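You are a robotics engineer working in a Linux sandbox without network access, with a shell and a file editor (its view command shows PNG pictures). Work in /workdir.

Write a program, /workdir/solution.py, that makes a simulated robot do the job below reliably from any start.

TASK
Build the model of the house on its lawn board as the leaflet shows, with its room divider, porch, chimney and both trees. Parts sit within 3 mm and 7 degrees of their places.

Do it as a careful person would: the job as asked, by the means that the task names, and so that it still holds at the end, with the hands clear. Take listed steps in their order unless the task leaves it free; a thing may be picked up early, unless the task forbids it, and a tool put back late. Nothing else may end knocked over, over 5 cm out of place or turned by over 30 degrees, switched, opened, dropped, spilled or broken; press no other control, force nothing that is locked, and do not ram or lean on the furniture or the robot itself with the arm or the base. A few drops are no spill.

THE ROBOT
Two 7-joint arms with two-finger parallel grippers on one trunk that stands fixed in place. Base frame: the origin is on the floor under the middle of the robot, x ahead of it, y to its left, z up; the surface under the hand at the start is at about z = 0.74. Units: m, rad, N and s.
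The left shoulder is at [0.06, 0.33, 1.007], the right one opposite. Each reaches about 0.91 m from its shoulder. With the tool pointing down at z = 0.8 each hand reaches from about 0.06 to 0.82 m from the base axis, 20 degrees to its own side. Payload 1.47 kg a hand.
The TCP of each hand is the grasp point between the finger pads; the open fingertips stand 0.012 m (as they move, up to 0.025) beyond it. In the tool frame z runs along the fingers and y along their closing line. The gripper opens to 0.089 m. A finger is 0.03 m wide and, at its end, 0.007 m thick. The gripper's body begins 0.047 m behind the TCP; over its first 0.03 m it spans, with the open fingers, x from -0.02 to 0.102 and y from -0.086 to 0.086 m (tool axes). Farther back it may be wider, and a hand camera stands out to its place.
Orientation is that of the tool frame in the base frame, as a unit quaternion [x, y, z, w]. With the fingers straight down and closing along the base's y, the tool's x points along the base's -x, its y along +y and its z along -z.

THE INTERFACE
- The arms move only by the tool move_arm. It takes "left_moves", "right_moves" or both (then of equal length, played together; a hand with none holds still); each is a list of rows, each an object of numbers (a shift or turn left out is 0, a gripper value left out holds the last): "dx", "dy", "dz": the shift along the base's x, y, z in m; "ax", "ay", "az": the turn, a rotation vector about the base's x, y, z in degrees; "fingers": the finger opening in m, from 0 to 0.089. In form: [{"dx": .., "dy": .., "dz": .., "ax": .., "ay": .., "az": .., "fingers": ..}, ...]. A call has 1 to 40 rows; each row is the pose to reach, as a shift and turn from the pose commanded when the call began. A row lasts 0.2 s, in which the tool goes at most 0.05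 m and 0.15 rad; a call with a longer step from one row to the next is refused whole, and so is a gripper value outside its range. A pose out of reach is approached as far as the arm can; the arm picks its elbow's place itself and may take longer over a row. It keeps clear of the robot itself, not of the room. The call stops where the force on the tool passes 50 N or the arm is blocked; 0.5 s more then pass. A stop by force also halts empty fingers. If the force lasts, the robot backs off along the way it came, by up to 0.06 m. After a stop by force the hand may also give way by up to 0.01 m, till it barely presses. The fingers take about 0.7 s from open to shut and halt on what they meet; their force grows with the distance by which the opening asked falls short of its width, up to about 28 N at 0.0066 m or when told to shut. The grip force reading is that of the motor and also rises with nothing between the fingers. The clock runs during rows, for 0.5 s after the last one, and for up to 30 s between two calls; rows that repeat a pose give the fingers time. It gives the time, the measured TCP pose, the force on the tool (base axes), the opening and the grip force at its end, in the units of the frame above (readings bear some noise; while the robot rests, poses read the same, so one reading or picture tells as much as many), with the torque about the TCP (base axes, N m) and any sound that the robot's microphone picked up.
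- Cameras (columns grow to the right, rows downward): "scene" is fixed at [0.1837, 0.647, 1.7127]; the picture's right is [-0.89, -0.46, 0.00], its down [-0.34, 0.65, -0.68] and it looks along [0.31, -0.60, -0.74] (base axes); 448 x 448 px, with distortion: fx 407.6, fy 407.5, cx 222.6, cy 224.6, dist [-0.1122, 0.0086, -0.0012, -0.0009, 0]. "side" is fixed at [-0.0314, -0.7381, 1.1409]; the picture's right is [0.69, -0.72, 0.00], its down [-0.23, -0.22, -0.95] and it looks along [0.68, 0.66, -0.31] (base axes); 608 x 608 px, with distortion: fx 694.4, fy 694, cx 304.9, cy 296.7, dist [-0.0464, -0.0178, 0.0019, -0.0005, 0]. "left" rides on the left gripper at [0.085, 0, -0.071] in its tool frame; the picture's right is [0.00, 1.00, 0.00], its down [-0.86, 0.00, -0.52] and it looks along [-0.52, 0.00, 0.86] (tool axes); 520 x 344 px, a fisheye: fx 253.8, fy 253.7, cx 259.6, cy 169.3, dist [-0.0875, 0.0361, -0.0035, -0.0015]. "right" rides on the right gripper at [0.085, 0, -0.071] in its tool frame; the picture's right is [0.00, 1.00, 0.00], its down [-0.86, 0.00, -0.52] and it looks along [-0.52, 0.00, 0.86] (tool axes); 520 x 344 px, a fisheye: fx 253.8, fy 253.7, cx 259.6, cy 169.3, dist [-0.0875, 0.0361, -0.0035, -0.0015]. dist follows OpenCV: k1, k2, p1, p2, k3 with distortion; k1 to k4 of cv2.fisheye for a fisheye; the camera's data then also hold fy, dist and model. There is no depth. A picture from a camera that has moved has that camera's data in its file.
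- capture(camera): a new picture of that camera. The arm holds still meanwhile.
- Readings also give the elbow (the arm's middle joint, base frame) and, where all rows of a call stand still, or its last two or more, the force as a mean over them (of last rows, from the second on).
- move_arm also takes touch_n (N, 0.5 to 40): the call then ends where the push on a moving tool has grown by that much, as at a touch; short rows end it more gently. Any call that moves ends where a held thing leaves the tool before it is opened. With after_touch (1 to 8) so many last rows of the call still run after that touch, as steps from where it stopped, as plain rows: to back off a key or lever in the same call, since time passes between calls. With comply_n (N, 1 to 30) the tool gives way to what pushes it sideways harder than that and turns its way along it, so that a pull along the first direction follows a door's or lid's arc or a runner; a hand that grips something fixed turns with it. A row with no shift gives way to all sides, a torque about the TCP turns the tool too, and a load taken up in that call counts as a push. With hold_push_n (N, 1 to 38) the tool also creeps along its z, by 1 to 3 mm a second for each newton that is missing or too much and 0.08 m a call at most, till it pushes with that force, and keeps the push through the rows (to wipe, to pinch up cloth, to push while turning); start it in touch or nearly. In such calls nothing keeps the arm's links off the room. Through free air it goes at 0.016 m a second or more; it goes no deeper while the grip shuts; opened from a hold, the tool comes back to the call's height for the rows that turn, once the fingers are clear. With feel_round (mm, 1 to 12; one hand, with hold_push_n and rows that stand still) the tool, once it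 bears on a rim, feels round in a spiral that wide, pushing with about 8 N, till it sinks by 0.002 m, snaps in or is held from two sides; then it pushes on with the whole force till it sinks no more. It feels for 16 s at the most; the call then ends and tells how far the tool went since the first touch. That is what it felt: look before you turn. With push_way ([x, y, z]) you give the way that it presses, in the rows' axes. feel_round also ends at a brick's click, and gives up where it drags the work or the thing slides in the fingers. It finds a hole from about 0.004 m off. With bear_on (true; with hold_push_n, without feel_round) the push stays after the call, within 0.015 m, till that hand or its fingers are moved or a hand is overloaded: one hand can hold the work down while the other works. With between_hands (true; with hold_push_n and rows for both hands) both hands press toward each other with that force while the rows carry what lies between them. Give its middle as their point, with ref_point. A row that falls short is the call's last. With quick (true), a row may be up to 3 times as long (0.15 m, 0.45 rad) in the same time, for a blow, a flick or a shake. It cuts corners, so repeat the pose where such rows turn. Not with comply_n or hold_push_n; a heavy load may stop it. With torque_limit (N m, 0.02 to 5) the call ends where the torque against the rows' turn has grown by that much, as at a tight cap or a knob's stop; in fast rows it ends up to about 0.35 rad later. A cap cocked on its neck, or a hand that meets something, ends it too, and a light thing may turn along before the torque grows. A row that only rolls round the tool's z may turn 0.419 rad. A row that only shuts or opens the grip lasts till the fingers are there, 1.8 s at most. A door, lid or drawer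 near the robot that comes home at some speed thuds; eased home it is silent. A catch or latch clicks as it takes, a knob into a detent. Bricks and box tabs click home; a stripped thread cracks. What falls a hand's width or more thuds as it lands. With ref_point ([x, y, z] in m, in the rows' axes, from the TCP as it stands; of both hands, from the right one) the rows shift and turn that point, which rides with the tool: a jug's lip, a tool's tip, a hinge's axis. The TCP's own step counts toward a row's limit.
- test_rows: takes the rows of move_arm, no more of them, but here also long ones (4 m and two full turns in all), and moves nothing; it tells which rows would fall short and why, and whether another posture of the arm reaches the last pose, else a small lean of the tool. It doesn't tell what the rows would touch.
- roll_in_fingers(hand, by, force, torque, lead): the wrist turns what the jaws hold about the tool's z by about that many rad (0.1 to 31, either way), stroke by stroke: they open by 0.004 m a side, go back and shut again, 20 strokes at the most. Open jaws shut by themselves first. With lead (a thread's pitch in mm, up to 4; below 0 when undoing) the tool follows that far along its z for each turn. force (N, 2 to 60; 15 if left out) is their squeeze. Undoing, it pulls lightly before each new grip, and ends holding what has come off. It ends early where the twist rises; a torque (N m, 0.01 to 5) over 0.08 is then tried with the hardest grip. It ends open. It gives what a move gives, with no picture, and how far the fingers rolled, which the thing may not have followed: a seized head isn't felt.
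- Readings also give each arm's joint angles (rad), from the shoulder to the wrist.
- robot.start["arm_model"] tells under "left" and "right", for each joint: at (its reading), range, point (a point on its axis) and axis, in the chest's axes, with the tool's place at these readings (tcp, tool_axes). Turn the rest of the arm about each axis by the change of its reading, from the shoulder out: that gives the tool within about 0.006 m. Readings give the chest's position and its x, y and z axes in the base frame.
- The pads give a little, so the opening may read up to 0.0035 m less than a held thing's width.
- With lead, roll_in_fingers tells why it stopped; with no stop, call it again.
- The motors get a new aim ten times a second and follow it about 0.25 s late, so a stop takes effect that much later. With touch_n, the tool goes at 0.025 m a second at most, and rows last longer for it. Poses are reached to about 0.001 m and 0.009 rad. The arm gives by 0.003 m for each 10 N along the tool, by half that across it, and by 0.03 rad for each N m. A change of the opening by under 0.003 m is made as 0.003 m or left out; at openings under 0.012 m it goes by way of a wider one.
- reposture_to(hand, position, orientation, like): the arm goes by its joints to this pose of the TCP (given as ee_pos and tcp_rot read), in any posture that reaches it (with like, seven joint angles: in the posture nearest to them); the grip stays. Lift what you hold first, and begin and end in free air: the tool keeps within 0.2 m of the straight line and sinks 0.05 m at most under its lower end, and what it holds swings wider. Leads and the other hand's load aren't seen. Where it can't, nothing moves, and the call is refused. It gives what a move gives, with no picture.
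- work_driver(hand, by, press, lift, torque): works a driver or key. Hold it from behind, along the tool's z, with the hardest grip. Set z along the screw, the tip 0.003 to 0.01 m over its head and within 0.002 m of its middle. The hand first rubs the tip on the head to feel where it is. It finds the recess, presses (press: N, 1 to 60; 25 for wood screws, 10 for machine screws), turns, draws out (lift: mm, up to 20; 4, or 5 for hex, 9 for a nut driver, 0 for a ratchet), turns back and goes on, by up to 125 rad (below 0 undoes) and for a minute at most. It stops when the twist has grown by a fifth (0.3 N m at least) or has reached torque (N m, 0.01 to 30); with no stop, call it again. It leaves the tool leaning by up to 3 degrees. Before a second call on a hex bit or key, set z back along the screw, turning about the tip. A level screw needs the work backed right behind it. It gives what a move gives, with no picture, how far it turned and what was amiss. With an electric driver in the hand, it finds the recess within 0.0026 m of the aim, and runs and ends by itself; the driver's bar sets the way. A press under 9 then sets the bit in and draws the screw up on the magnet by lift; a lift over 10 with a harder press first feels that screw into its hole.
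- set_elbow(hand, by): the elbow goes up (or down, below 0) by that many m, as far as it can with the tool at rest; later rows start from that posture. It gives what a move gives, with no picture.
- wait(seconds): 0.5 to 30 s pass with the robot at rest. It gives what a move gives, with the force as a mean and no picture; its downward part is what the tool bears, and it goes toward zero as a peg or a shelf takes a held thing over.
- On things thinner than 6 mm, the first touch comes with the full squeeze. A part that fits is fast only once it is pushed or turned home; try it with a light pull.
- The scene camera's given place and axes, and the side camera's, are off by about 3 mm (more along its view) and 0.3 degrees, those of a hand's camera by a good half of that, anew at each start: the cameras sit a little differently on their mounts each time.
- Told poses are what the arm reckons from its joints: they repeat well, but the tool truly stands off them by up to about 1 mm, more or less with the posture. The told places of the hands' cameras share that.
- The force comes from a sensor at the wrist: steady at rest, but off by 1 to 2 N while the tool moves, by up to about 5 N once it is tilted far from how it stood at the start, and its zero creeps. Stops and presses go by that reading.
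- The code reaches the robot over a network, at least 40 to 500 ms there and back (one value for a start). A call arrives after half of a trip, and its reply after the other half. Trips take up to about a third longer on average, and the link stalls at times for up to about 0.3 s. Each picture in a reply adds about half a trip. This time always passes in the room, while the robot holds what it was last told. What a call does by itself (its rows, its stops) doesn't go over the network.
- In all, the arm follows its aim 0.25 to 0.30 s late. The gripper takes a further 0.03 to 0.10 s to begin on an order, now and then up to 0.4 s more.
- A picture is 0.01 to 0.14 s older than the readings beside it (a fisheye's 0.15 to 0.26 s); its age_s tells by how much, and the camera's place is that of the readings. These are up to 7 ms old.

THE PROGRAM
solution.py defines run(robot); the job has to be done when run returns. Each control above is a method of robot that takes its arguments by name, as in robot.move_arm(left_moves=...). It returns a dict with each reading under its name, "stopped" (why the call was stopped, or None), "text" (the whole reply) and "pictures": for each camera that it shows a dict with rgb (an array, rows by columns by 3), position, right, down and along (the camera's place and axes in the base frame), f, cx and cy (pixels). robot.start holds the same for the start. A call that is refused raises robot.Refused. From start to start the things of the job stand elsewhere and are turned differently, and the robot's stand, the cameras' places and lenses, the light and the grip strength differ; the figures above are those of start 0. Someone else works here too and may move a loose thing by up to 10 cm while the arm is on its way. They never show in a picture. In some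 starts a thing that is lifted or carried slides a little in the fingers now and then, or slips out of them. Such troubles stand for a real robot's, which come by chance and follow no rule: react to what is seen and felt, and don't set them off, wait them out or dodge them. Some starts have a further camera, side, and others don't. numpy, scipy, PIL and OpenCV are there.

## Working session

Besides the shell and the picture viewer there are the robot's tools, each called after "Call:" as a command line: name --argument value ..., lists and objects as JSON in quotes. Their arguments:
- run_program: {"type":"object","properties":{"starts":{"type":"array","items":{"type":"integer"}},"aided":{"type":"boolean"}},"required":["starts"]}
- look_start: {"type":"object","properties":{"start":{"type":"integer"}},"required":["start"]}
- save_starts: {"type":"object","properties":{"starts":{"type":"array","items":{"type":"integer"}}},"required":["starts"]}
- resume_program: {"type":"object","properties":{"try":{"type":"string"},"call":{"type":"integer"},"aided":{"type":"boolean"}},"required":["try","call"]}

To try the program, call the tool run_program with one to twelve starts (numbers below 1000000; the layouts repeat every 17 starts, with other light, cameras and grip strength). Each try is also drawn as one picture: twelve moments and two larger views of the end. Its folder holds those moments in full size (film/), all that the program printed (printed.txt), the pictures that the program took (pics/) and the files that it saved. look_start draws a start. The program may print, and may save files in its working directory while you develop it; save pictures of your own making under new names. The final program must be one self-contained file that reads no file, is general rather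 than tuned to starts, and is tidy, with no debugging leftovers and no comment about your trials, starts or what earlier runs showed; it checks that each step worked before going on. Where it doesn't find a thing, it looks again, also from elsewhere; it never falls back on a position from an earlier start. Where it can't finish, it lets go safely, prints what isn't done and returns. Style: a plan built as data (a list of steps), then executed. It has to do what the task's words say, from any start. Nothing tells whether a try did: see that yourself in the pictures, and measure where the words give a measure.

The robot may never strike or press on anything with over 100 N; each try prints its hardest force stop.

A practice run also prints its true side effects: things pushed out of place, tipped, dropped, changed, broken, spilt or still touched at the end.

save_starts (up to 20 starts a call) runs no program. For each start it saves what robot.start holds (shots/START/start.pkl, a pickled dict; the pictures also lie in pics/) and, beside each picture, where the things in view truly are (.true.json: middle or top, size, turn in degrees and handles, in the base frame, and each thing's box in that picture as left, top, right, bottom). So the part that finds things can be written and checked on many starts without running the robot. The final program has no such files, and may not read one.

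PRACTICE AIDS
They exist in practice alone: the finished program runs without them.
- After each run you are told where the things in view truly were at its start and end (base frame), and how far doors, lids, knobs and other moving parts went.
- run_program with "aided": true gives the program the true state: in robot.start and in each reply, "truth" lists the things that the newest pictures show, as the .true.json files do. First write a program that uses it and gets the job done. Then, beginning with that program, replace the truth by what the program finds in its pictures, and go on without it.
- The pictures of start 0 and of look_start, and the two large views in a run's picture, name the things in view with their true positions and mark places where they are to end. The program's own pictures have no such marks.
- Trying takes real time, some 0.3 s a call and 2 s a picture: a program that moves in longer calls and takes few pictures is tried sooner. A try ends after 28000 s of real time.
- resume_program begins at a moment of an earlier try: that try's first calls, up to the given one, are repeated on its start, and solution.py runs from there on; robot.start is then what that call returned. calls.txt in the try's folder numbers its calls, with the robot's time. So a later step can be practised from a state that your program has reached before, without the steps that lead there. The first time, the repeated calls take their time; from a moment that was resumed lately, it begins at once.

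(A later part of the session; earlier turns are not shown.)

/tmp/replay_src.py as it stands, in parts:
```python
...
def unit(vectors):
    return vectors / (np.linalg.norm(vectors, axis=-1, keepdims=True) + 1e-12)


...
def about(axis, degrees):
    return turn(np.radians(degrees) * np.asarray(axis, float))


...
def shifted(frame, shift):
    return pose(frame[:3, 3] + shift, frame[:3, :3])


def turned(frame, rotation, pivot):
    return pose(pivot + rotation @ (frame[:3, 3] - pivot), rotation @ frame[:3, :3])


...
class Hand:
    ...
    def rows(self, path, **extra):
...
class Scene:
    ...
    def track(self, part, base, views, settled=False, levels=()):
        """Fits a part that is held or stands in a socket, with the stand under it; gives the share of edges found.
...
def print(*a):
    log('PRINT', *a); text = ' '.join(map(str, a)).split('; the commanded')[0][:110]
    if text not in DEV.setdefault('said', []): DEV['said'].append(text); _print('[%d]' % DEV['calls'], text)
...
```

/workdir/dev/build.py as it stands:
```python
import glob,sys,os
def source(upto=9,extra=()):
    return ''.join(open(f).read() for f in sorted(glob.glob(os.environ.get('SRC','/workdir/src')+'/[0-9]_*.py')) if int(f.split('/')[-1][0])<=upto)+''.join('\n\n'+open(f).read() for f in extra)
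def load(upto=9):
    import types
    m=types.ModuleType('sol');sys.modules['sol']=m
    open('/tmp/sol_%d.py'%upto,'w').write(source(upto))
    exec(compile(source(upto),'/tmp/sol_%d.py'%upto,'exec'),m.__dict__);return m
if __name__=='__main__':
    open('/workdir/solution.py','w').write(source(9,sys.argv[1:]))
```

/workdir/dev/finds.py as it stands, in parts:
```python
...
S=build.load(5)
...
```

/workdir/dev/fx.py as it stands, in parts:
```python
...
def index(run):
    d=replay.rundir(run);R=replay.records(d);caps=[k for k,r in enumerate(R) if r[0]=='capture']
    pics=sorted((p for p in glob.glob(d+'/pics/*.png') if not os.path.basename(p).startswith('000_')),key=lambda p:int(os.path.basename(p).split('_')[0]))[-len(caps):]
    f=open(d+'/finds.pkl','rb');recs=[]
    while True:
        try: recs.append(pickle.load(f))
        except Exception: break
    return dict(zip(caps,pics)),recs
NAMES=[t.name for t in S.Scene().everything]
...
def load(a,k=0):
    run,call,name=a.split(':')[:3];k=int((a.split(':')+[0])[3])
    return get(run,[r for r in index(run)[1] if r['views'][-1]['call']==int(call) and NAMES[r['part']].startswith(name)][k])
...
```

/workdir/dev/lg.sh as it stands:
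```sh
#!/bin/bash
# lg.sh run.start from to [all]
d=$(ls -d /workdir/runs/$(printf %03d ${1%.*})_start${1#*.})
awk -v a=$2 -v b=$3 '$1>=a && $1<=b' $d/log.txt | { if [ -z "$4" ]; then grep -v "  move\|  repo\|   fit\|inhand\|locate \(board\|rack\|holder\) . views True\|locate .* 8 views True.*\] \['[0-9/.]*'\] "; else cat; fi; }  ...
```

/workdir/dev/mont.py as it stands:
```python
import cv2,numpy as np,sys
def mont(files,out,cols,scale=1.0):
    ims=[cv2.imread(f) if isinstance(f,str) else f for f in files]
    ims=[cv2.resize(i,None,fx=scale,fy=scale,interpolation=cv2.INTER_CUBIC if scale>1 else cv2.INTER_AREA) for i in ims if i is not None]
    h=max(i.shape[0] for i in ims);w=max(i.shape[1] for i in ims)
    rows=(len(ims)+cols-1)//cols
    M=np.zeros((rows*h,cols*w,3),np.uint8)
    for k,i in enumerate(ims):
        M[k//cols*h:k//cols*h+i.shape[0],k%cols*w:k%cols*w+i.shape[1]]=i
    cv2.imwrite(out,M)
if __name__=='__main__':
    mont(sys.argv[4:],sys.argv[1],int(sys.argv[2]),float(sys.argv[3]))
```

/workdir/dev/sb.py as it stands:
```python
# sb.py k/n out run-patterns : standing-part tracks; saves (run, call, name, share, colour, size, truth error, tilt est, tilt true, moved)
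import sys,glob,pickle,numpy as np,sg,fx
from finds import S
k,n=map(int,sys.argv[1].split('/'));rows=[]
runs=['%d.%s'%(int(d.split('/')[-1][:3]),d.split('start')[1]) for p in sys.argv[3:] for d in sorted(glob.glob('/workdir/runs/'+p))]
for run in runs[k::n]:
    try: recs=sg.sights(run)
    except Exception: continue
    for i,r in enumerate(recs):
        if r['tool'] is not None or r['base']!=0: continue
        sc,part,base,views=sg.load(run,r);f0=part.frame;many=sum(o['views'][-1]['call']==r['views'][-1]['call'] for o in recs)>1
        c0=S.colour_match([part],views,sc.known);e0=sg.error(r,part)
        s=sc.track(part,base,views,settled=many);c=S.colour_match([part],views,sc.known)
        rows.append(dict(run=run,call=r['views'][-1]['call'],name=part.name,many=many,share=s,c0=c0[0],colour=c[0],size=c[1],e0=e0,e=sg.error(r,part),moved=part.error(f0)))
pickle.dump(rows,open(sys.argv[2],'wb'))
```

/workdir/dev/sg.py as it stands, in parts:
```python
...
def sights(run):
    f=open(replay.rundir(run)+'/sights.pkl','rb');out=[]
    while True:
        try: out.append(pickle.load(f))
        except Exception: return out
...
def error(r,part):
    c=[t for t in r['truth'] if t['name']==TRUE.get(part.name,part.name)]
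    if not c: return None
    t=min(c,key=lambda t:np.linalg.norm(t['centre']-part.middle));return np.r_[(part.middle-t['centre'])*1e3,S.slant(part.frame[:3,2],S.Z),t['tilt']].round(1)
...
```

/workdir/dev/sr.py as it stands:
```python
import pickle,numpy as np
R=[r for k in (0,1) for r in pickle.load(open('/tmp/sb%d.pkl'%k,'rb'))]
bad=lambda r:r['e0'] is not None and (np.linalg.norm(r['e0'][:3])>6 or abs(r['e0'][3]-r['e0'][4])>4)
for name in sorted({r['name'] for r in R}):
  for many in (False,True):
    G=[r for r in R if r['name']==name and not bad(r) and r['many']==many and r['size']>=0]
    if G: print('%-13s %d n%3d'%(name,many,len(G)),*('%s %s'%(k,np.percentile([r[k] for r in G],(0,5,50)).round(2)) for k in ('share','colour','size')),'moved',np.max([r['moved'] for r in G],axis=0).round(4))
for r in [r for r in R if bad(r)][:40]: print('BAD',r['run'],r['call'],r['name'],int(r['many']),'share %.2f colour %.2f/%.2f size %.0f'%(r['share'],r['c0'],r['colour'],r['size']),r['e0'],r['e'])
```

```bash
cd /workdir/dev; export OMP_NUM_THREADS=1 OPENBLAS_NUM_THREADS=1; (timeout 560 python3 sb.py 0/2 /tmp/sb0.pkl '019*' & timeout 560 python3 sb.py 1/2 /tmp/sb1.pkl '019*'; wait) 2>&1 | tail -5; python3 sr.py
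```

```text
canopy        0 n  4 share [0.94 0.94 0.95] colour [0.72 0.74 0.86] size [7435.93 7558.23 8273.64] moved [1.8000e-03 3.5879e+00]
canopy        1 n  2 share [0.86 0.87 0.89] colour [0.76 0.76 0.76] size [1831.26 1836.24 1881.05] moved [0.0001 0.0534]
chimney       0 n  4 share [0.9  0.9  0.92] colour [0.57 0.57 0.59] size [1946.17 1948.76 2088.2 ] moved [0.0021 0.678 ]
chimney       1 n  2 share [0.7  0.7  0.71] colour [0.45 0.45 0.46] size [479.33 481.49 500.91] moved [0.0002 0.1494]
column        0 n 14 share [0.67 0.67 0.78] colour [0.36 0.36 0.68] size [636.46 661.94 768.56] moved [8.000e-04 8.562e-01]
column        1 n  4 share [0.6  0.6  0.63] colour [0.28 0.29 0.33] size [165.95 167.45 176.49] moved [0.0001 0.0157]
divider       0 n 13 share [0.6  0.79 0.96] colour [0.   0.45 0.79] size [   0.   2750.47 4715.24] moved [0.0008 0.4712]
divider       1 n 11 share [0.6 0.6 0.8] colour [0.   0.   0.67] size [   0.      0.   1493.99] moved [0.0001 0.0888]
door          0 n  9 share [0.81 0.85 0.93] colour [0.59 0.59 0.64] size [ 932.05 1000.32 1156.05] moved [6.0000e-04 1.1089e+00]
door          1 n 10 share [0.44 0.52 0.91] colour [0.08 0.11 0.33] size [ 93.54  94.01 221.78] moved [0.0001 0.0726]
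doorway wall  0 n 22 share [0.94 0.94 0.98] colour [0.8  0.8  0.88] size [2493.46 2516.27 3683.45] moved [0.0013 0.6808]
doorway wall  1 n 10 share [0.73 0.76 0.92] colour [0.71 0.72 0.76] size [ 415.39  440.33 2240.19] moved [2.000e-04 2.409e-01]
fir           0 n  3 share [0.89 0.89 0.91] colour [0.72 0.72 0.74] size [3573.9  3583.87 3673.6 ] moved [0.0009 0.3818]
fir           1 n  2 share [0.92 0.93 0.94] colour [0.83 0.83 0.83] size [811.35 817.13 869.17] moved [0.0001 0.0726]
gable         0 n 18 share [0.89 0.9  0.94] colour [0.77 0.79 0.84] size [4444.93 4470.67 5383.81] moved [0.0013 0.6936]
gable         1 n 22 share [0.8  0.8  0.88] colour [0.59 0.62 0.77] size [2795.27 2903.22 5585.47] moved [0.0004 0.2151]
maple         0 n  5 share [0.88 0.89 0.95] colour [0.79 0.79 0.82] size [2871.21 2950.93 3269.83] moved [0.0029 1.7149]
maple         1 n  2 share [0.95 0.95 0.96] colour [0.77 0.78 0.79] size [1222.36 1223.43 1233.06] moved [0.0001 0.0744]
roof          0 n  4 share [0.87 0.87 0.9 ] colour [0.9  0.91 0.93] size [32563.25 33435.74 41341.84] moved [1.1000e-03 1.1254e+00]
roof          1 n  2 share [0.83 0.83 0.84] colour [0.93 0.93 0.93] size [10158.21 10163.52 10211.33] moved [0.0005 0.444 ]
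window wall   0 n 10 share [0.96 0.96 0.98] colour [0.8  0.82 0.87] size [3202.57 3210.17 3497.45] moved [8.000e-04 8.557e-01]
window wall   1 n 11 share [0.6 0.6 0.9] colour [0.   0.   0.72] size [  0.     0.   721.04] moved [0.0003 0.2981]
BAD 19.102 449 doorway wall 1 share 0.86 colour 0.58/0.70 size 1951 [4.4 0.5 0.6 0.2 8. ] [-0.2  0.3  0.6  8.1  8. ]
BAD 19.102 848 canopy 0 share 0.17 colour 0.45/0.45 size 8422 [25.4  1.3 21.   0.3 48. ] [25.3  0.6 21.   8.  48. ]
BAD 19.102 928 canopy 0 share 0.14 colour 0.37/0.35 size 10943 [27.   2.7 41.8  0.4  8. ] [27.8  2.8 41.7  7.6  8. ]
BAD 19.102 987 canopy 0 share 0.19 colour 0.39/0.38 size 11996 [  0.2 -10.7  40.3   0.2  14. ] [  0.8 -10.7  46.2   0.5  14. ]
BAD 19.104 148 door 0 share 0.61 colour 0.48/0.51 size 1902 [-26.1   1.1  11.9   0.2  90. ] [-26.6  -0.2  11.6   2.7  90. ]
BAD 19.104 371 door 1 share 0.93 colour 0.07/0.07 size 244 [-27.3  -2.8  14.6   2.4  90. ] [-27.3  -2.8  14.6   2.4  90. ]
BAD 19.105 208 door 0 share 0.79 colour 0.66/0.69 size 823 [-1.2 -9.4 -4.6  0.3 26. ] [-1.2 -9.7 -4.7  1.2 26. ]
BAD 19.111 1033 maple 0 share 0.23 colour 0.64/0.59 size 3577 [ 5.5  5.1  9.2  0.3 71. ] [ 1.   3.   8.5  8.6 71. ]
```

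```bash
cd /workdir/dev; W=200 ./lg.sh 19.104 100 150 all | grep -v "locate board\|  fit" | cut -c1-200 | head -70; echo; W=200 ./lg.sh 19.105 170 210 all | grep -v "locate board\|  fit" | cut -c1-200 | head -50
```

```text
 100 200 move l by [0. 0. 15.] err [-0.2 0.1 -0.4 0. 0. 0. ] F [-0.2, -0.2, -0.3] w24.1 
 101 203 move l by [-129.6 219.5 -1.7] err [0.4 -0.2 0.6 -0.1 -0.1 -0.3] F [0.0, 0.0, -0.2] w24.1 
 103 206 move r by [152.4 520.1 -44.8] err [-0.4 0.1 0.2 0. -0.1 0.1] F [-0.1, 0.0, -0.3] w88.7 
 105 206 fit [104, 105] door [0. 0. 0. -0. -0. -0.] [122 191] c0.78 true[-0.2 0.4 -1.3] t90 | cam [-0.2 -0. -0.1 -0. 0. 0.1]
 105 206 inhand door true [0.3 -0.4 -1.3] est [-3.1 -0. 2.4] [0.1 -0.2 0. ] tilt 90 90
 106 209 move l by [-1.7 -2.5 -18.2] err [0.8 0.4 0.2 0.1 0. 0.3] F [-0.1, 0.0, 0.1] w24.1 
 107 212 move l by [0. 0. -15.] err [-0.6 -0.6 0. 0. 0. 0. ] F [-0.2, 0.0, 0.2] w24.1 4
 108 213 grip l 0.035 w34.8 F [-0.1, 0.0, 0.1]
 109 215 move l by [0.3 0.3 45. ] err [-0.5 0.7 -0.3 0. 0. 0. ] F [-0.2, -0.1, -0.2] w34.8 
 110 215 locate door 1 views True [533.4 240.6 743.7] tilt 90 true[0.4 -0.4 -0.3] t90 [-1.3 -2.7 2.6 -0.2 0. -0.3] [33/0.90, 4/0.59, 13/0.76] 0.3s
 110 215 TAKE door left tilt 30/60 stretch 0.73/0.64 hold [-0. 27. 42.7] to [654.2 47.9 751.8]
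 111 216 move r by [0. 0. 25.2] err [0.5 0. 0. -0.1 0.1 -0. ] F [-0.2, -0.1, -0.3] w88.7 
 112 219 repo r [300. -500. 1020.] err [-0.4 0.4 -0.1 0.1 -0. 0.1] like [-0.9 -0.5 0. 2.3 0.4 1.5 0.9] got [-0.9 -0.5 0. 2.3 0.4 1.5 0.9]
 113 221 move l by [0. 0. 188.8] err [0.3 0.2 0.3 -0. 0.1 -0. ] F [0.0, 0.1, -0.3] w34.8 
 114 225 repo l [553. 274.6 1000. ] err [-0.4 0.5 0.5 -0.1 -0. 0.2] like [-0.1 0.3 0. 1.6 0.4 1.6 0.9] got [-0.1 0.3 -0. 1.6 0.4 1.6 0.9]
 115 225 locate door 1 views True [531.7 239.7 744. ] tilt 90 true[-1.3 -1.3 0. ] t90 [-1.7 -0.9 0.2 0.1 -0. -0.1] [11/1.00, 6/0.89, ] 0.1s
 115 225 locate canopy 1 views True [515.6 -38.3 745. ] tilt 0 true[-4.4 -0.3 0. ] t0 [-4.3 0.5 0.3 -0. -0. -1.7] [16/0.93] 0.0s
 115 225 locate door 1 views True [531.7 239.7 744. ] tilt 90 true[-1.3 -1.3 0. ] t90 [-0. 0. 0. -0. 0. -0.] [11/1.00, 6/0.89, ] 0.1s
 116 228 move l by [0.4 -1. -190.6] err [0.6 -1. -0. 0.3 0.1 0.1] F [0.3, -0.5, -0.5] w34.8 
 117 228 locate door 1 views True [530.7 238. 744.1] tilt 90 true[-2.3 -3. 0.1] t90 [-1. -1.6 0. 0. -0. -0. ] [22/0.94, ] 0.1s
 119 230 move l by [-5.6 -7. -8.3] err [0.7 -0.9 -0.2 0.2 0.1 0.1] F [0.3, -0.3, -0.6] w34.8 
 120 232 move l by [-9.5 -14.2 -30.2] err [-1. 0.5 0.2 -0.1 -0.2 -0.3] F [0.4, -0.3, -0.6] w34.8 5
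 121 233 text move_arm stopped in row 4 (left hand): the force on the tool changed by as much as was asked; the commanded pose now lies on the rows line, as far along as the tool got
 121 233 move l by [0. 0. -4.7] err [0.2 -0.1 1.9 0. 0. 0. ] F [0.1, -0.5, -0.3] w34.8 3
 122 234 move l by [0. 0. 1.7] err [-0.1 -0.1 -0.6 0. 0. 0. ] F [0.3, -0.5, -0.7] w34.8 
 122 234 hover 1.7 [0.1 -0.2 -1.7]
 123 236 grip l 0 w24.1 F [0.1, -0.3, -0.6]
 124 238 move l by [0. 0. 15.] err [0. -0.4 -0.6 0. 0. 0. ] F [0.2, -0.5, -0.9] w24.1 
 126 244 move l by [89. -204.7 98.6] err [0.1 -0.3 -0. 0.3 -0.1 0.6] F [1.0, 1.0, -0.5] w24.1 
 128 247 move r by [274. 331.4 -44.9] err [0.7 0.4 -0.2 0.2 0. 0.2] F [-0.5, -0.2, -0.2] w88.7 
 130 247 fit [129, 130] door [-0.1 0. -0. -0. -0. 0. ] [44 152] c0.53 true[-0.7 1.1 -4.8] t1 | cam [-2.2 -1.6 -0.4 0.2 0.5 0.1] | board [0.1 -0.2 -0.3 0.1 -0. 0.1] [1312 1337] c0.86 true[-3.1 0.8 -1.8
 130 247 inhand door true [4.5 1. -1.8] est [-3.1 -0. 1.1] [0.1 0. -0.1] tilt 1 0
 130 247 sight 0.61 door on board [2.3 -23.4 78.8] lean [0.2 -0.3] yaw 179.9 true[-1.3 1.1 -8. ] t1
 131 250 move l by [-2.4 2.4 0.1] err [0.9 0.4 0.5 -0.1 0. 0.4] F [1.1, 0.8, -0.7] w24.1 
 132 251 move l by [-0.8 -0.6 -0.5] err [-0.1 -0.2 0.1 0. 0. 0. ] F [1.3, 0.9, -0.5] w24.1 
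 133 254 move l by [0. 0. -74.9] err [-0.1 0.1 0. 0. 0. 0. ] F [1.1, 0.8, -0.5] w24.1 5
 135 254 fit [134, 135] door [0. -0. 0. 0. -0. -0.] [80 153] c0.58 true[-1.8 0.9 -7.4] t1 | cam [-2.2 -1.5 -0.8 0.1 0.4 0.1] | board [0. -0. -0.1 0. 0. 0. ] [1464 1491] c0.86 true[-3. 1. -2.] t0
 135 254 inhand door true [4.2 0.9 -1.2] est [-3.1 -0. 1.1] [0.1 0. -0.1] tilt 1 0
 135 254 sight 0.53 door on board [-0. -27. 3.6] lean [-0.1 0.2] yaw -179.6 true[-1.8 0.9 -7.4] t1
 136 257 move l by [0.8 0.1 0.4] err [0.4 -0.6 0.5 0.1 -0.3 -0.1] F [1.0, 0.9, -0.4] w24.1 
 137 258 move l by [-0.6 0.5 -0.7] err [0.4 -0.7 -0.4 0. 0. 0. ] F [1.1, 0.9, -0.6] w24.1 
 138 259 move l by [-0.4 0.7 0.4] err [0.2 0.3 0.8 0. 0. 0. ] F [1.2, 1.0, -0.7] w24.1 
 139 260 move l by [-0.2 -0.3 -0.8] err [0. 0.4 -0.6 0. 0. 0. ] F [1.3, 1.0, -0.6] w24.1 
 140 263 text move_arm stopped in row 11 (left hand): the force on the tool changed by as much as was asked; the commanded pose now lies on the rows line, as far along as the tool got
 140 263 move l by [0. 0. -17.4] err [0.7 -0.1 9.4 -0.4 -0.3 0. ] F [1.5, 0.9, 0.3] w24.1 7
 141 265 move l by [0. 0. -6.5] err [0.6 -0.5 6.2 0.1 -0.4 -0.2] F [0.3, 1.9, 8.4] w24.1 12
 143 265 fit [142, 143] door [0.1 -0. 0.1 0. 0. -0. ] [65 135] c0.62 true[-0.1 0.6 -8. ] t2 | cam [-2. -1.9 -0.9 0.1 0.4 0.1] | board [0. -0. -0. 0. 0. 0.] [1455 1513] c0.87 true[-2.7 0.5 -2.1] t0
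 143 265 inhand door true [4. 0.6 -2.7] est [-5. 0.2 0.8] [-0.1 -5.8 0.1] tilt 2 1
 143 265 sight 0.51 door on board [-0. -29.1 -6.4] lean [0. 4.9] yaw 179.3 true[-1.4 0.4 -9.6] t2
 144 268 grip l 0.035 w34.8 F [1.2, 1.0, -0.4]
 146 270 move l by [-39.3 0.3 21.9] err [0. 0.1 0. -0.1 0.1 -0.1] F [1.1, 0.8, -0.6] w34.8 
 148 270 fit [147, 148] door [-0. -0. -0. 0. -0. 0.] [47 121] c0.49 true[-26.1 1.1 11.9] t90 | cam [-2.2 -1.3 -0.9 0.1 0.4 0.1] | board [0. -0.1 -0.1 0.1 -0. 0. ] [1617 1653] c0.87 true[-3.1 1.1 -2.2]
 148 270 sight 0.61 door on board [-0. -26.4 -8.2] lean [2.5 -0.2] yaw 179.9 true[-26.6 -0.2 11.6] t90
 148 270 STEP 4 build doorway wall real 501 cpu 76
 148 270 TAKE doorway wall left tilt 0/0 stretch 0.83/0.90 hold [0. 0. 78.6] to [650.9 51. 749.8]
 149 273 move r by [0. 0. 25.3] err [-0.3 -0.3 0.7 0.1 -0.1 -0. ] F [-0.3, 0.0, -0.4] w88.7 
 150 275 repo r [300. -500. 1020.] err [0.7 0.4 0. -0. -0.1 -0.1] like [-0.9 -0.5 0. 2.3 0.4 1.5 0.9] got [-0.9 -0.5 -0. 2.4 0.4 1.5 0.9]

 170 322 locate rack 1 views True [648.2 247.7 748.9] tilt 0 [2.2 -0.3 0.7 -0.1 -0.1 -0.4] [20/0.85] 0.1s
 170 322 locate holder 1 views True [499.2 -320.3 749.7] tilt 0 true[0.2 1.7 0.7] t0 [0.3 3.6 0.6 0.2 -0. -0.2] [39/0.93] 0.1s
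 170 322 locate door 1 views True [495.6 -511.4 751.2] tilt 90 true[-3.4 4.6 -0.8] t90 [-1.2 2.5 0.2 -0. 0. 0.9] [64/1.00, 20/0.92, 38/1.00] 0.2s
 170 322 locate door 1 views True [495.6 -511.4 751.2] tilt 90 true[-3.4 4.6 -0.8] t90 [-0. 0. -0. 0. 0. 0.] [64/1.00, 20/0.92, 38/1.00] 0.2s
 172 324 move r by [-3.4 7.9 -6.4] err [0.3 0.7 1.1 0.2 0. -0.1] F [-0.4, 0.9, -0.8] w18.7 
 173 327 move r by [-11.5 18.8 -27.9] err [0.5 0. -0.2 0.2 0.1 0.3] F [-0.1, 0.6, -0.6] w18.7 5
 174 329 text move_arm stopped in row 5 (right hand): the force on the tool changed by as much as was asked; the commanded pose now lies on the rows line, as far along as the tool got
 174 329 move r by [0. 0. -5.2] err [-0.1 -0.1 1.2 -0.1 0.1 0. ] F [-0.3, 0.6, -0.3] w18.7 3
 175 330 move r by [0. 0. 2.2] err [-0.1 0. -0.2 0.1 -0.1 -0. ] F [0.1, 0.7, -0.8] w18.7 
 175 330 hover 2.2 [-0.2 -0.1 -2. ]
 176 331 grip r 0 w7.9 F [0.2, 0.8, -0.9]
 177 333 move r by [0. 0. 15.] err [0.2 -0.2 0.8 0. 0. 0. ] F [-0.1, 0.3, -0.8] w7.9 
 179 342 move r by [92.7 467.5 53.6] err [-0.6 -0.6 -1.2 -0.2 0.2 0.3] F [-0.5, 0.4, -0.8] w7.9 
 181 345 move l by [226.6 -334.1 -44.3] err [-0.2 -0.3 0.4 0.1 -0. 0.2] F [-0.3, -0.1, 0.1] w88.7 
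 183 345 fit [182, 183] door [0. -0. -0. -0. 0. -0.] [73 109] c0.36 true[-0.9 -0. -3.4] t1 | cam [-0.8 0.3 -1.5 -0.1 0.3 0.2] | board [0.1 0.6 -0.9 0. 0. 0.1] [1487 1516] c0.83 true[-1.2 -1.9 -1.5] t0
 183 345 inhand door true [2.6 0.9 -2.2] est [-0.3 -0. -0.2] [-0. 0.1 0.1] tilt 1 0
 183 345 sight 0.68 door on board [2.5 -25. 19.9] lean [0.1 -0.2] yaw 179.9 true[-0.9 -0.4 -3.5] t1
 184 347 move r by [-0.8 2.6 0. ] err [-0.2 2.2 0.6 0.2 -0.1 -0.1] F [-0.6, 0.5, -0.9] w7.9 
 185 348 move r by [0. -2.4 -0.7] err [0.1 -0.2 0.6 0. 0. 0. ] F [-0.5, 0.3, -0.9] w7.9 
 186 350 move r by [0. 0. -16.5] err [0.2 0. -0.2 -0.1 0. 0.2] F [-0.7, 0.6, -0.7] w7.9 5
 188 350 fit [187, 188] door [-0. 0. 0. 0. -0. -0.] [70 105] c0.31 true[-0.5 0.5 -3.5] t1 | cam [-1. 0.1 -1.6 0. 0.2 0.1] | board [0.1 0.5 -0.8 0. -0. 0.1] [1470 1525] c0.82 true[-1.1 -1.9 -1.8] t0
 188 350 inhand door true [2. 0.4 -2.9] est [-0.3 -0. -0.2] [-0. 0.1 0.1] tilt 1 0
 188 350 sight 0.66 door on board [1.6 -25.5 3.3] lean [0.1 -0. ] yaw 179.9 true[-0.5 0.5 -3.5] t1
 189 352 move r by [-0.5 1.7 0.7] err [0.1 0.9 1. 0.1 0.1 -0.1] F [-0.3, 0.5, -0.6] w7.9 
 190 354 move r by [-0. -1. -1.1] err [0.4 0.1 -0.1 0. 0. 0. ] F [-0.6, 0.5, -1.0] w7.9 
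 191 355 move r by [-0.4 -0.1 0.1] err [-0.8 0. -0.3 0. 0. 0. ] F [-0.6, 0.6, -1.0] w7.9 
 192 356 move r by [0.8 -0. 0.3] err [0.3 0.1 -0.2 0. 0. 0. ] F [-0.7, 0.5, -1.1] w7.9 
 193 358 text move_arm stopped in row 7 (right hand): the force on the tool changed by as much as was asked; the commanded pose now lies on the rows line, as far along as the tool got
 193 358 move r by [0. 0. -17.8] err [0.5 -0.1 14. -0.1 0. 0.2] F [-0.6, 0.2, -0.3] w7.9 7
 195 358 fit [194, 195] door [-0. 0. -0. 0. 0. -0.] [70 98] c0.32 true[-0.4 0.8 -3.6] t1 | cam [-1.1 0.4 -1.7 -0.1 0.2 0.2] | board [0.1 0.6 -0.8 0. -0. 0.1] [1504 1547] c0.84 true[-1.2 -1.8 -1.7] t0
 195 358 inhand door true [1.9 0.4 -3.1] est [-0.3 -0. -0.2] [-0. 0.1 0.1] tilt 1 0
 195 358 sight 0.71 door on board [1.4 -25.3 -1. ] lean [0.2 -0.1] yaw 179.9 true[-0.4 0.8 -3.6] t1
 196 360 move r by [0. 0. 7.] err [-0.3 1.3 0.7 -0.1 0.1 0.2] F [-0.2, 0.2, -1.1] w7.9 
 198 360 fit [197, 198] door [-0. 0. -0. 0. 0. -0.] [72 105] c0.33 true[-0.7 0.1 -3.6] t1 | cam [-1. 0.4 -1.6 -0. 0.2 0.2] | board [0.1 0.6 -0.9 0. -0. 0.1] [1468 1519] c0.86 true[-1.2 -1.6 -1.7] t0
 198 360 inhand door true [2.4 0.6 -2.6] est [-7.3 -0.3 6.5] [0.2 0.4 -0. ] tilt 1 0
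 198 360 sight 0.77 door on board [0.6 -25.9 -3.6] lean [0.3 0.1] yaw -179.8 true[-1. 0.6 -13.3] t1
 199 363 move r by [-0.2 1. 7.7] err [0.3 1.4 0.5 -0.2 0.2 0.1] F [-0.5, 0.0, -1.0] w7.9 
 200 364 move r by [-0.1 -1.2 -0.5] err [-0. 0.2 -0.5 0. 0. 0. ] F [-0.4, 0.1, -0.9] w7.9 
 201 367 move r by [0. 0. -17.5] err [0.3 -0.2 4. 0.1 0. 0.2] F [-2.5, -0.3, 5.1] w7.9 7
 203 367 fit [202, 203] door [-0. -0. 0. -0. 0. 0.] [62 79] c0.43 true[-0.5 0.6 -13.2] t1 | cam [-1. 0.3 -1.5 -0. 0.1 0.2] | board [0.1 0.5 -0.8 0. -0. 0.1] [1505 1555] c0.84 true[-1. -1.7 -1.5] t0
 203 367 inhand door true [2.3 0.2 -2.5] est [-5.1 -0.2 4.7] [0.2 0.2 0.1] tilt 1 1
 203 367 sight 0.79 door on board [0.8 -25.6 -7.8] lean [-0.2 0.1] yaw -179.9 true[-0.5 0.6 -10.3] t1
 204 370 grip r 0.019 w18.7 F [-0.8, 0.7, -0.6]
 206 373 move r by [0.1 -34. 29.4] err [0.5 0.5 0.3 0. -0.1 0.1] F [-0.5, 0.8, -0.9] w18.7 
 208 373 fit [207, 208] door [0. 0. -0. -0. 0.1 -0. ] [70 87] c0.68 true[-1.2 -9.4 -4.6] t26 | cam [-0.9 0.1 -1.7 -0.1 0.2 0.2] | board [0. 0.6 -0.9 -0. 0. 0.1] [1466 1516] c0.80 true[-1.3 -2. -1.5] t
 208 373 sight 0.79 door on board [0.7 -26.5 -7.3] lean [0.3 0.9] yaw -178.6 true[-1.2 -9.7 -4.7] t26
 208 373 STEP 4 build doorway wall real 561 cpu 72
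 208 373 TAKE doorway wall left tilt 0/0 stretch 0.74/0.91 hold [0. -0. 78.6] to [602.7 -51.9 750.6]
 209 375 move r by [0. 0. 152.7] err [-0.8 1.1 0.6 0. 0.1 -0. ] F [-0.3, 0.3, -0.8] w18.7 
 210 379 repo r [300. -500. 1019.] err [-0.2 0. 0.1 -0.2 -0.2 -0.1] like [-0.9 -0.5 0. 2.4 0.4 1.5 0.9] got [-0.9 -0.5 0. 2.4 0.4 1.5 0.9]
```

```bash
cd /workdir/dev; export OMP_NUM_THREADS=1 OPENBLAS_NUM_THREADS=1; python3 sg.py 19.105:195 19.105:198 19.104:130 19.104:135
```

```text
19.105:195 door 0.79 [-0.  1. -4.  0.  1.] [ -1.   1. -10.   0.   1.]
19.105:198 door 0.77 [-1.  0. -4.  0.  1.] [ -1.   1. -13.   0.   1.]
19.104:130 door 0.61 [-1.  1. -5.  0.  1.] [-1.  1. -8.  0.  1.]
19.104:135 door 0.57 [-2.  1. -8.  0.  1.] [-2.  1. -7.  2.  1.]
```

View /workdir/view/a.png

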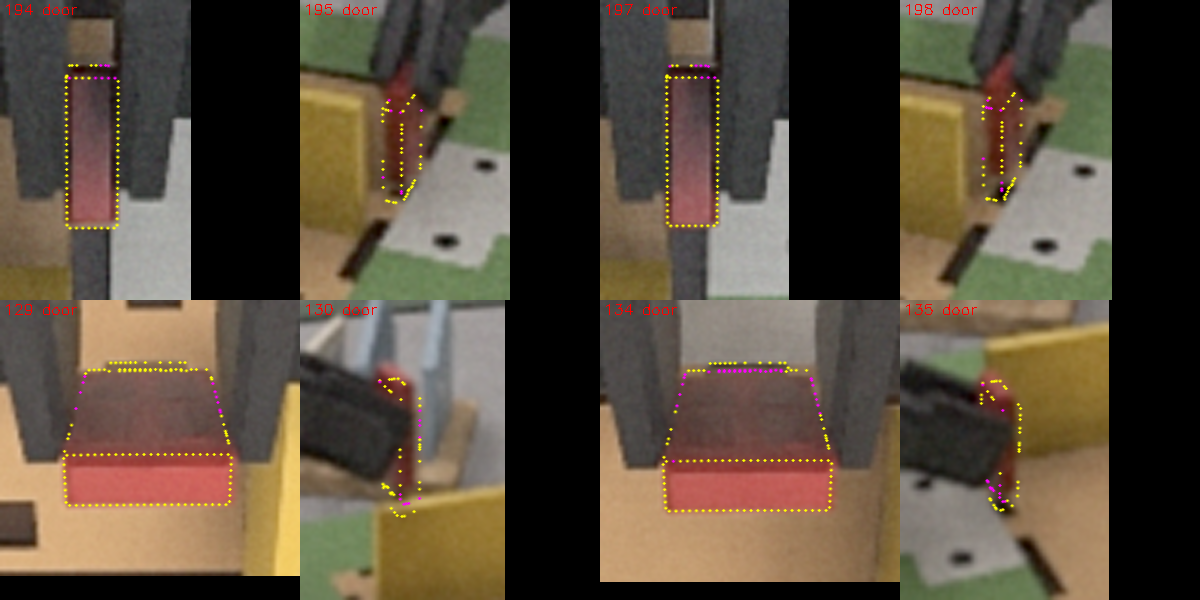

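```bash
cd /workdir/dev; ls -t | head -60; ls ../data; ls ../runs | awk -F_ '{print $1}' | uniq -c | tail -8; for r in 013 014 015 016 017 018 019; do echo $r $(ls ../runs/${r}_*/sights.pkl 2>/dev/null | wc -l) $(ls ../runs/${r}_*/finds.pkl 2>/dev/null | wc -l); done; df -h /workdir | tail -1
```

```text
sr.py
sb.py
sg.py
tr.py
x.py
tv.py
finds.pkl
patch.py
pl.py
sv.py
build.py
fy.py
fx.py
lg.sh
feats.py
show.py
finds.py
sim.py
ck.py
case.py
grab.py
ex7.py
post.py
replay.py
mk.py
b3.py
bench.py
g5.py
g4.py
g3.py
g2.py
g1.py
slides.py
b2.py
b1.py
sights.py
ed.py
s1.py
simall.sh
t13.py
t9.py
t12.py
ex6.py
t11.py
t10.py
firs.pkl
t8.py
poses.pkl
cal.pkl
t7.py
t6.py
t5.py
cal_board.pkl
t4.py
vis.py
t3.py
lay.py
t2.py
ex5.py
t1.py
011_start0.pkl
011_start11.pkl
011_start2.pkl
011_start6.pkl
011_start8.pkl
finds
grida.pkl
gridb.pkl
     12 012
     12 013
     12 014
      1 015
      1 016
      1 017
      8 018
     12 019
013 12 0
014 12 0
015 0 0
016 0 0
017 0 0
018 8 8
019 12 12
/dev/vda        252G  5.6G   76G   7% /
```

```bash
cd /workdir/dev; export OMP_NUM_THREADS=1 OPENBLAS_NUM_THREADS=1
sed -i "s/    f=open(d+'\/finds.pkl','rb');recs=\[\]/    f=open(d+'\/finds.pkl','rb') if os.path.exists(d+'\/finds.pkl') else None;recs=[]/" fx.py
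cat > hb.py <<'EOF'
# hb.py k/n out every run-patterns : held-part tracks, as recorded and with a wrong belief
import sys,glob,pickle,time,numpy as np,sg,fx
from finds import S
k,n=map(int,sys.argv[1].split('/'));rows=[];every=int(sys.argv[3])
runs=['%d.%s'%(int(d.split('/')[-1][:3]),d.split('start')[1]) for p in sys.argv[4:] for d in sorted(glob.glob('/workdir/runs/'+p))]
def rel(r,sc,part):
    e,b=sg.error(r,part),sg.error(r,sc.stands['board'])
    return None if e is None or b is None else np.r_[e[:3]-b[:3],e[3]-e[4]]
for run in runs[k::n]:
    try: recs=sg.sights(run)
    except Exception: continue
    for i,r in enumerate(recs):
        if r['tool'] is None or r['base']!=0 or len(r['views'])<2: continue
        call=r['views'][-1]['call']
        if (i+call//7)%(every*(1 if fx.NAMES[r['part']] in('door',) else 2)): continue
        row=dict(run=run,call=call,name=fx.NAMES[r['part']])
        for mode in (0,1):
            sc,part,base,views=sg.load(run,r);rng=np.random.default_rng(call)
            if mode:
                a=rng.uniform(0,2*np.pi);axes=r['tool'][:3,:3];down=S.unit(-axes[2]*[1,0,1])
                way=-down*rng.uniform(3,8) if rng.random()<0.5 else np.array([np.cos(a),0,np.sin(a)])*rng.uniform(2,6)
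                wrong=S.shifted(S.turned(np.eye(4),S.about(S.Y,rng.uniform(-3,3)),0.012*S.Z),way*1e-3)
                part.grasped=part.local=wrong@part.local
            e0=rel(r,sc,part);t=time.time();sc.track(part,base,views);row['t']=time.time()-t
            row[mode]=(e0,rel(r,sc,part))
        if row[0][0] is not None: rows.append(row)
pickle.dump(rows,open(sys.argv[2],'wb'))
EOF
cat > hr.py <<'EOF'
import pickle,sys,numpy as np
for tag in sys.argv[1:]:
    R=[r for k in (0,1) for r in pickle.load(open('/tmp/%s%d.pkl'%(tag,k),'rb'))]
    print('==',tag,len(R),'t %.2f'%np.mean([r['t'] for r in R]))
    for name in sorted({r['name'] for r in R})+[None]:
        G=[r for r in R if name in(None,r['name'])];out=[]
        for m in (0,1):
            E=np.array([r[m][1] for r in G]);xy,z=np.linalg.norm(E[:,:2],axis=1),np.abs(E[:,2])
            out.append('xy %.1f >2.5:%2d  z %.1f >3.5:%2d  tilt>2.5:%2d'%(xy.mean(),(xy>2.5).sum(),z.mean(),(z>3.5).sum(),(np.abs(E[:,3])>2.5).sum()))
        print('%-13s n%3d '%(name,len(G)),'  |  '.join(out))
EOF
(SRC=/tmp/src_019 timeout 570 python3 hb.py 0/2 /tmp/old0.pkl 2 '019*' '018*' '014*' & SRC=/tmp/src_019 timeout 570 python3 hb.py 1/2 /tmp/old1.pkl 2 '019*' '018*' '014*'; wait) 2>&1 | tail -5; python3 hr.py old
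```

```text
Traceback (most recent call last):
  File "/workdir/dev/hr.py", line 3, in <module>
    R=[r for k in (0,1) for r in pickle.load(open('/tmp/%s%d.pkl'%(tag,k),'rb'))]
                                             ~~~~^^^^^^^^^^^^^^^^^^^^^^^^^^^^^^
FileNotFoundError: [Errno 2] No such file or directory: '/tmp/old0.pkl'
```

```bash
cd /workdir/dev; export OMP_NUM_THREADS=1 OPENBLAS_NUM_THREADS=1
sed -i "s/(every\*(1 if fx.NAMES\[r\['part'\]\] in('door',) else 2))/(every*(1 if fx.NAMES[r['part']] in('door',) else 3))/" hb.py
for k in 0 1; do SRC=/tmp/src_019 nohup python3 hb.py $k/2 /tmp/old$k.pkl 3 '019*' '018*' '014*' > /tmp/old$k.log 2>&1 & done; sleep 1; echo started
```

```text
started
```

```bash
cd /workdir/dev; export OMP_NUM_THREADS=1; cat tr.py; for s in 102 104 109; do echo == $s; python3 tr.py 19.$s column 300 1300 | cut -c1-150 | head -24; done
```

```text
# tr.py run name from to : changes of the true pose (relative to the board) of things with that name
import sys,replay,numpy as np
R=replay.records(replay.rundir(sys.argv[1]));names=sys.argv[2].split(',');a,b=map(int,sys.argv[3:5]);last={};board=None
for k,(n,_,rep) in enumerate(R[:b]):
    T=rep.get('truth') or []
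    for t in T:
        if t['name']=='lawn board': board=np.array(t['centre'])
    if k<a or n!='capture' or board is None: continue
    for name in names:
        c=sorted((tuple(np.round((np.array(t['centre'])-board)*1e3).astype(int).tolist())+(t['tilt'],) for t in T if name in t['name']),key=lambda x:x[1])
        o=last.get(name)
        if c and (o is None or any(min(np.abs(np.subtract(x,y)).max() for y in o)>1 for x in c)): print(k,name,c);last[name]=c+[y for y in (o or []) if len(c)<len(o) and min(abs(y[1]-x[1]) for x in c)>20]
== 102
300 column [(-148, -326, 32, 0), (-148, -270, 32, 0)]
503 column [(-148, -326, 32, 0), (-129, -210, 13, 90)]
548 column [(-148, -326, 32, 0), (-54, 26, 83, 0)]
555 column [(-148, -326, 32, 0), (-54, 27, 46, 1)]
560 column [(-148, -326, 32, 0), (-54, 27, 34, 0)]
581 column [(-54, -28, 87, 0), (-54, 27, 34, 0)]
588 column [(-54, -28, 46, 1), (-54, 27, 34, 0)]
592 column [(-54, -28, 34, 0), (-54, 27, 34, 0)]
623 column [(-49, -33, 35, 14), (-54, 27, 34, 0)]
704 column [(-49, -33, 34, 16), (-53, 27, 34, 1)]
707 column [(-50, -33, 34, 13), (-54, 28, 34, 0)]
722 column [(-49, -33, 34, 16), (-53, 27, 34, 1)]
725 column [(-50, -33, 34, 13), (-54, 28, 34, 0)]
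732 column [(-49, -33, 34, 16), (-53, 27, 34, 2)]
735 column [(-50, -33, 34, 14), (-54, 28, 34, 0)]
752 column [(-49, -33, 34, 15), (-54, 27, 34, 2)]
755 column [(-50, -33, 34, 13), (-54, 28, 34, 0)]
762 column [(-49, -33, 34, 15), (-53, 28, 34, 1)]
765 column [(-50, -33, 34, 13), (-54, 28, 34, 0)]
793 column [(-49, -33, 34, 16), (-53, 27, 34, 2)]
796 column [(-50, -33, 34, 14), (-54, 28, 34, 0)]
831 column [(-49, -33, 34, 15), (-53, 27, 34, 2)]
834 column [(-50, -32, 34, 13), (-54, 28, 34, 0)]
842 column [(-49, -34, 33, 18), (-53, 27, 34, 3)]
== 104
302 column [(-118, -308, 32, 0), (-119, -252, 32, 0)]
385 column [(-118, -307, 32, 0), (-55, 26, 84, 1)]
390 column [(-118, -307, 32, 0), (-55, 29, 46, 0)]
397 column [(-118, -307, 32, 0), (-54, 28, 34, 1)]
425 column [(-72, -76, 16, 90), (-54, 28, 34, 0)]
457 column [(-119, -540, 27, 89), (-54, 28, 34, 0)]
463 column [(-119, -540, -5, 90), (-54, 28, 34, 0)]
482 column [(-55, -29, 75, 1), (-54, 28, 34, 0)]
488 column [(-55, -26, 47, 2), (-54, 28, 34, 0)]
494 column [(-55, -27, 34, 3), (-54, 28, 34, 0)]
498 column [(-54, -28, 34, 0), (-54, 28, 34, 0)]
521 column [(-54, -28, 34, 0), (-50, 28, 34, 8)]
581 column [(-54, -28, 34, 1), (-49, 28, 34, 10)]
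669 column [(-54, -28, 34, 0), (-49, 26, 34, 10)]
676 column [(-54, -28, 34, 0), (-49, 27, 34, 12)]
679 column [(-54, -28, 34, 0), (-49, 26, 34, 10)]
705 column [(-53, -28, 34, 0), (-49, 26, 34, 12)]
774 column [(-53, -28, 34, 0), (-49, 24, 34, 13)]
790 column [(-52, -28, 34, 2), (-48, 24, 34, 15)]
799 column [(-53, -28, 34, 0), (-49, 23, 34, 14)]
== 109
309 column [(-151, -336, 32, 0), (-107, -141, 22, 0)]
341 column [(-151, -336, 32, 0), (-54, 28, 94, 1)]
345 column [(-151, -336, 32, 0), (-55, 28, 46, 1)]
349 column [(-151, -336, 32, 0), (-54, 28, 34, 0)]
370 column [(-56, -30, 85, 1), (-54, 28, 34, 0)]
377 column [(-54, -28, 46, 0), (-54, 28, 34, 0)]
384 column [(-53, -28, 41, 0), (-54, 28, 34, 0)]
387 column [(-53, -27, 48, 0), (-54, 28, 34, 0)]
394 column [(-53, -28, 34, 1), (-54, 28, 34, 0)]
421 column [(-51, -31, 34, 8), (-49, 32, 35, 14)]
500 column [(-50, -33, 34, 13), (-50, 32, 34, 13)]
544 column [(-49, -32, 34, 14), (-49, 33, 34, 15)]
599 column [(-50, -33, 34, 13), (-49, 32, 34, 13)]
708 column [(-49, -32, 34, 15), (-48, 33, 34, 15)]
711 column [(-50, -32, 34, 13), (-49, 33, 34, 14)]
725 column [(-49, -32, 34, 15), (-48, 33, 34, 15)]
728 column [(-50, -32, 34, 13), (-49, 33, 34, 14)]
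735 column [(-49, -32, 34, 14), (-48, 33, 34, 16)]
738 column [(-50, -32, 34, 13), (-49, 33, 34, 14)]
752 column [(-49, -32, 34, 15), (-48, 33, 34, 14)]
755 column [(-50, -32, 34, 13), (-49, 33, 34, 14)]
804 column [(-49, -32, 34, 15), (-48, 33, 34, 15)]
814 column [(-50, -32, 34, 13), (-49, 33, 34, 14)]
909 column [(-49, -32, 34, 15), (-48, 33, 34, 15)]
```

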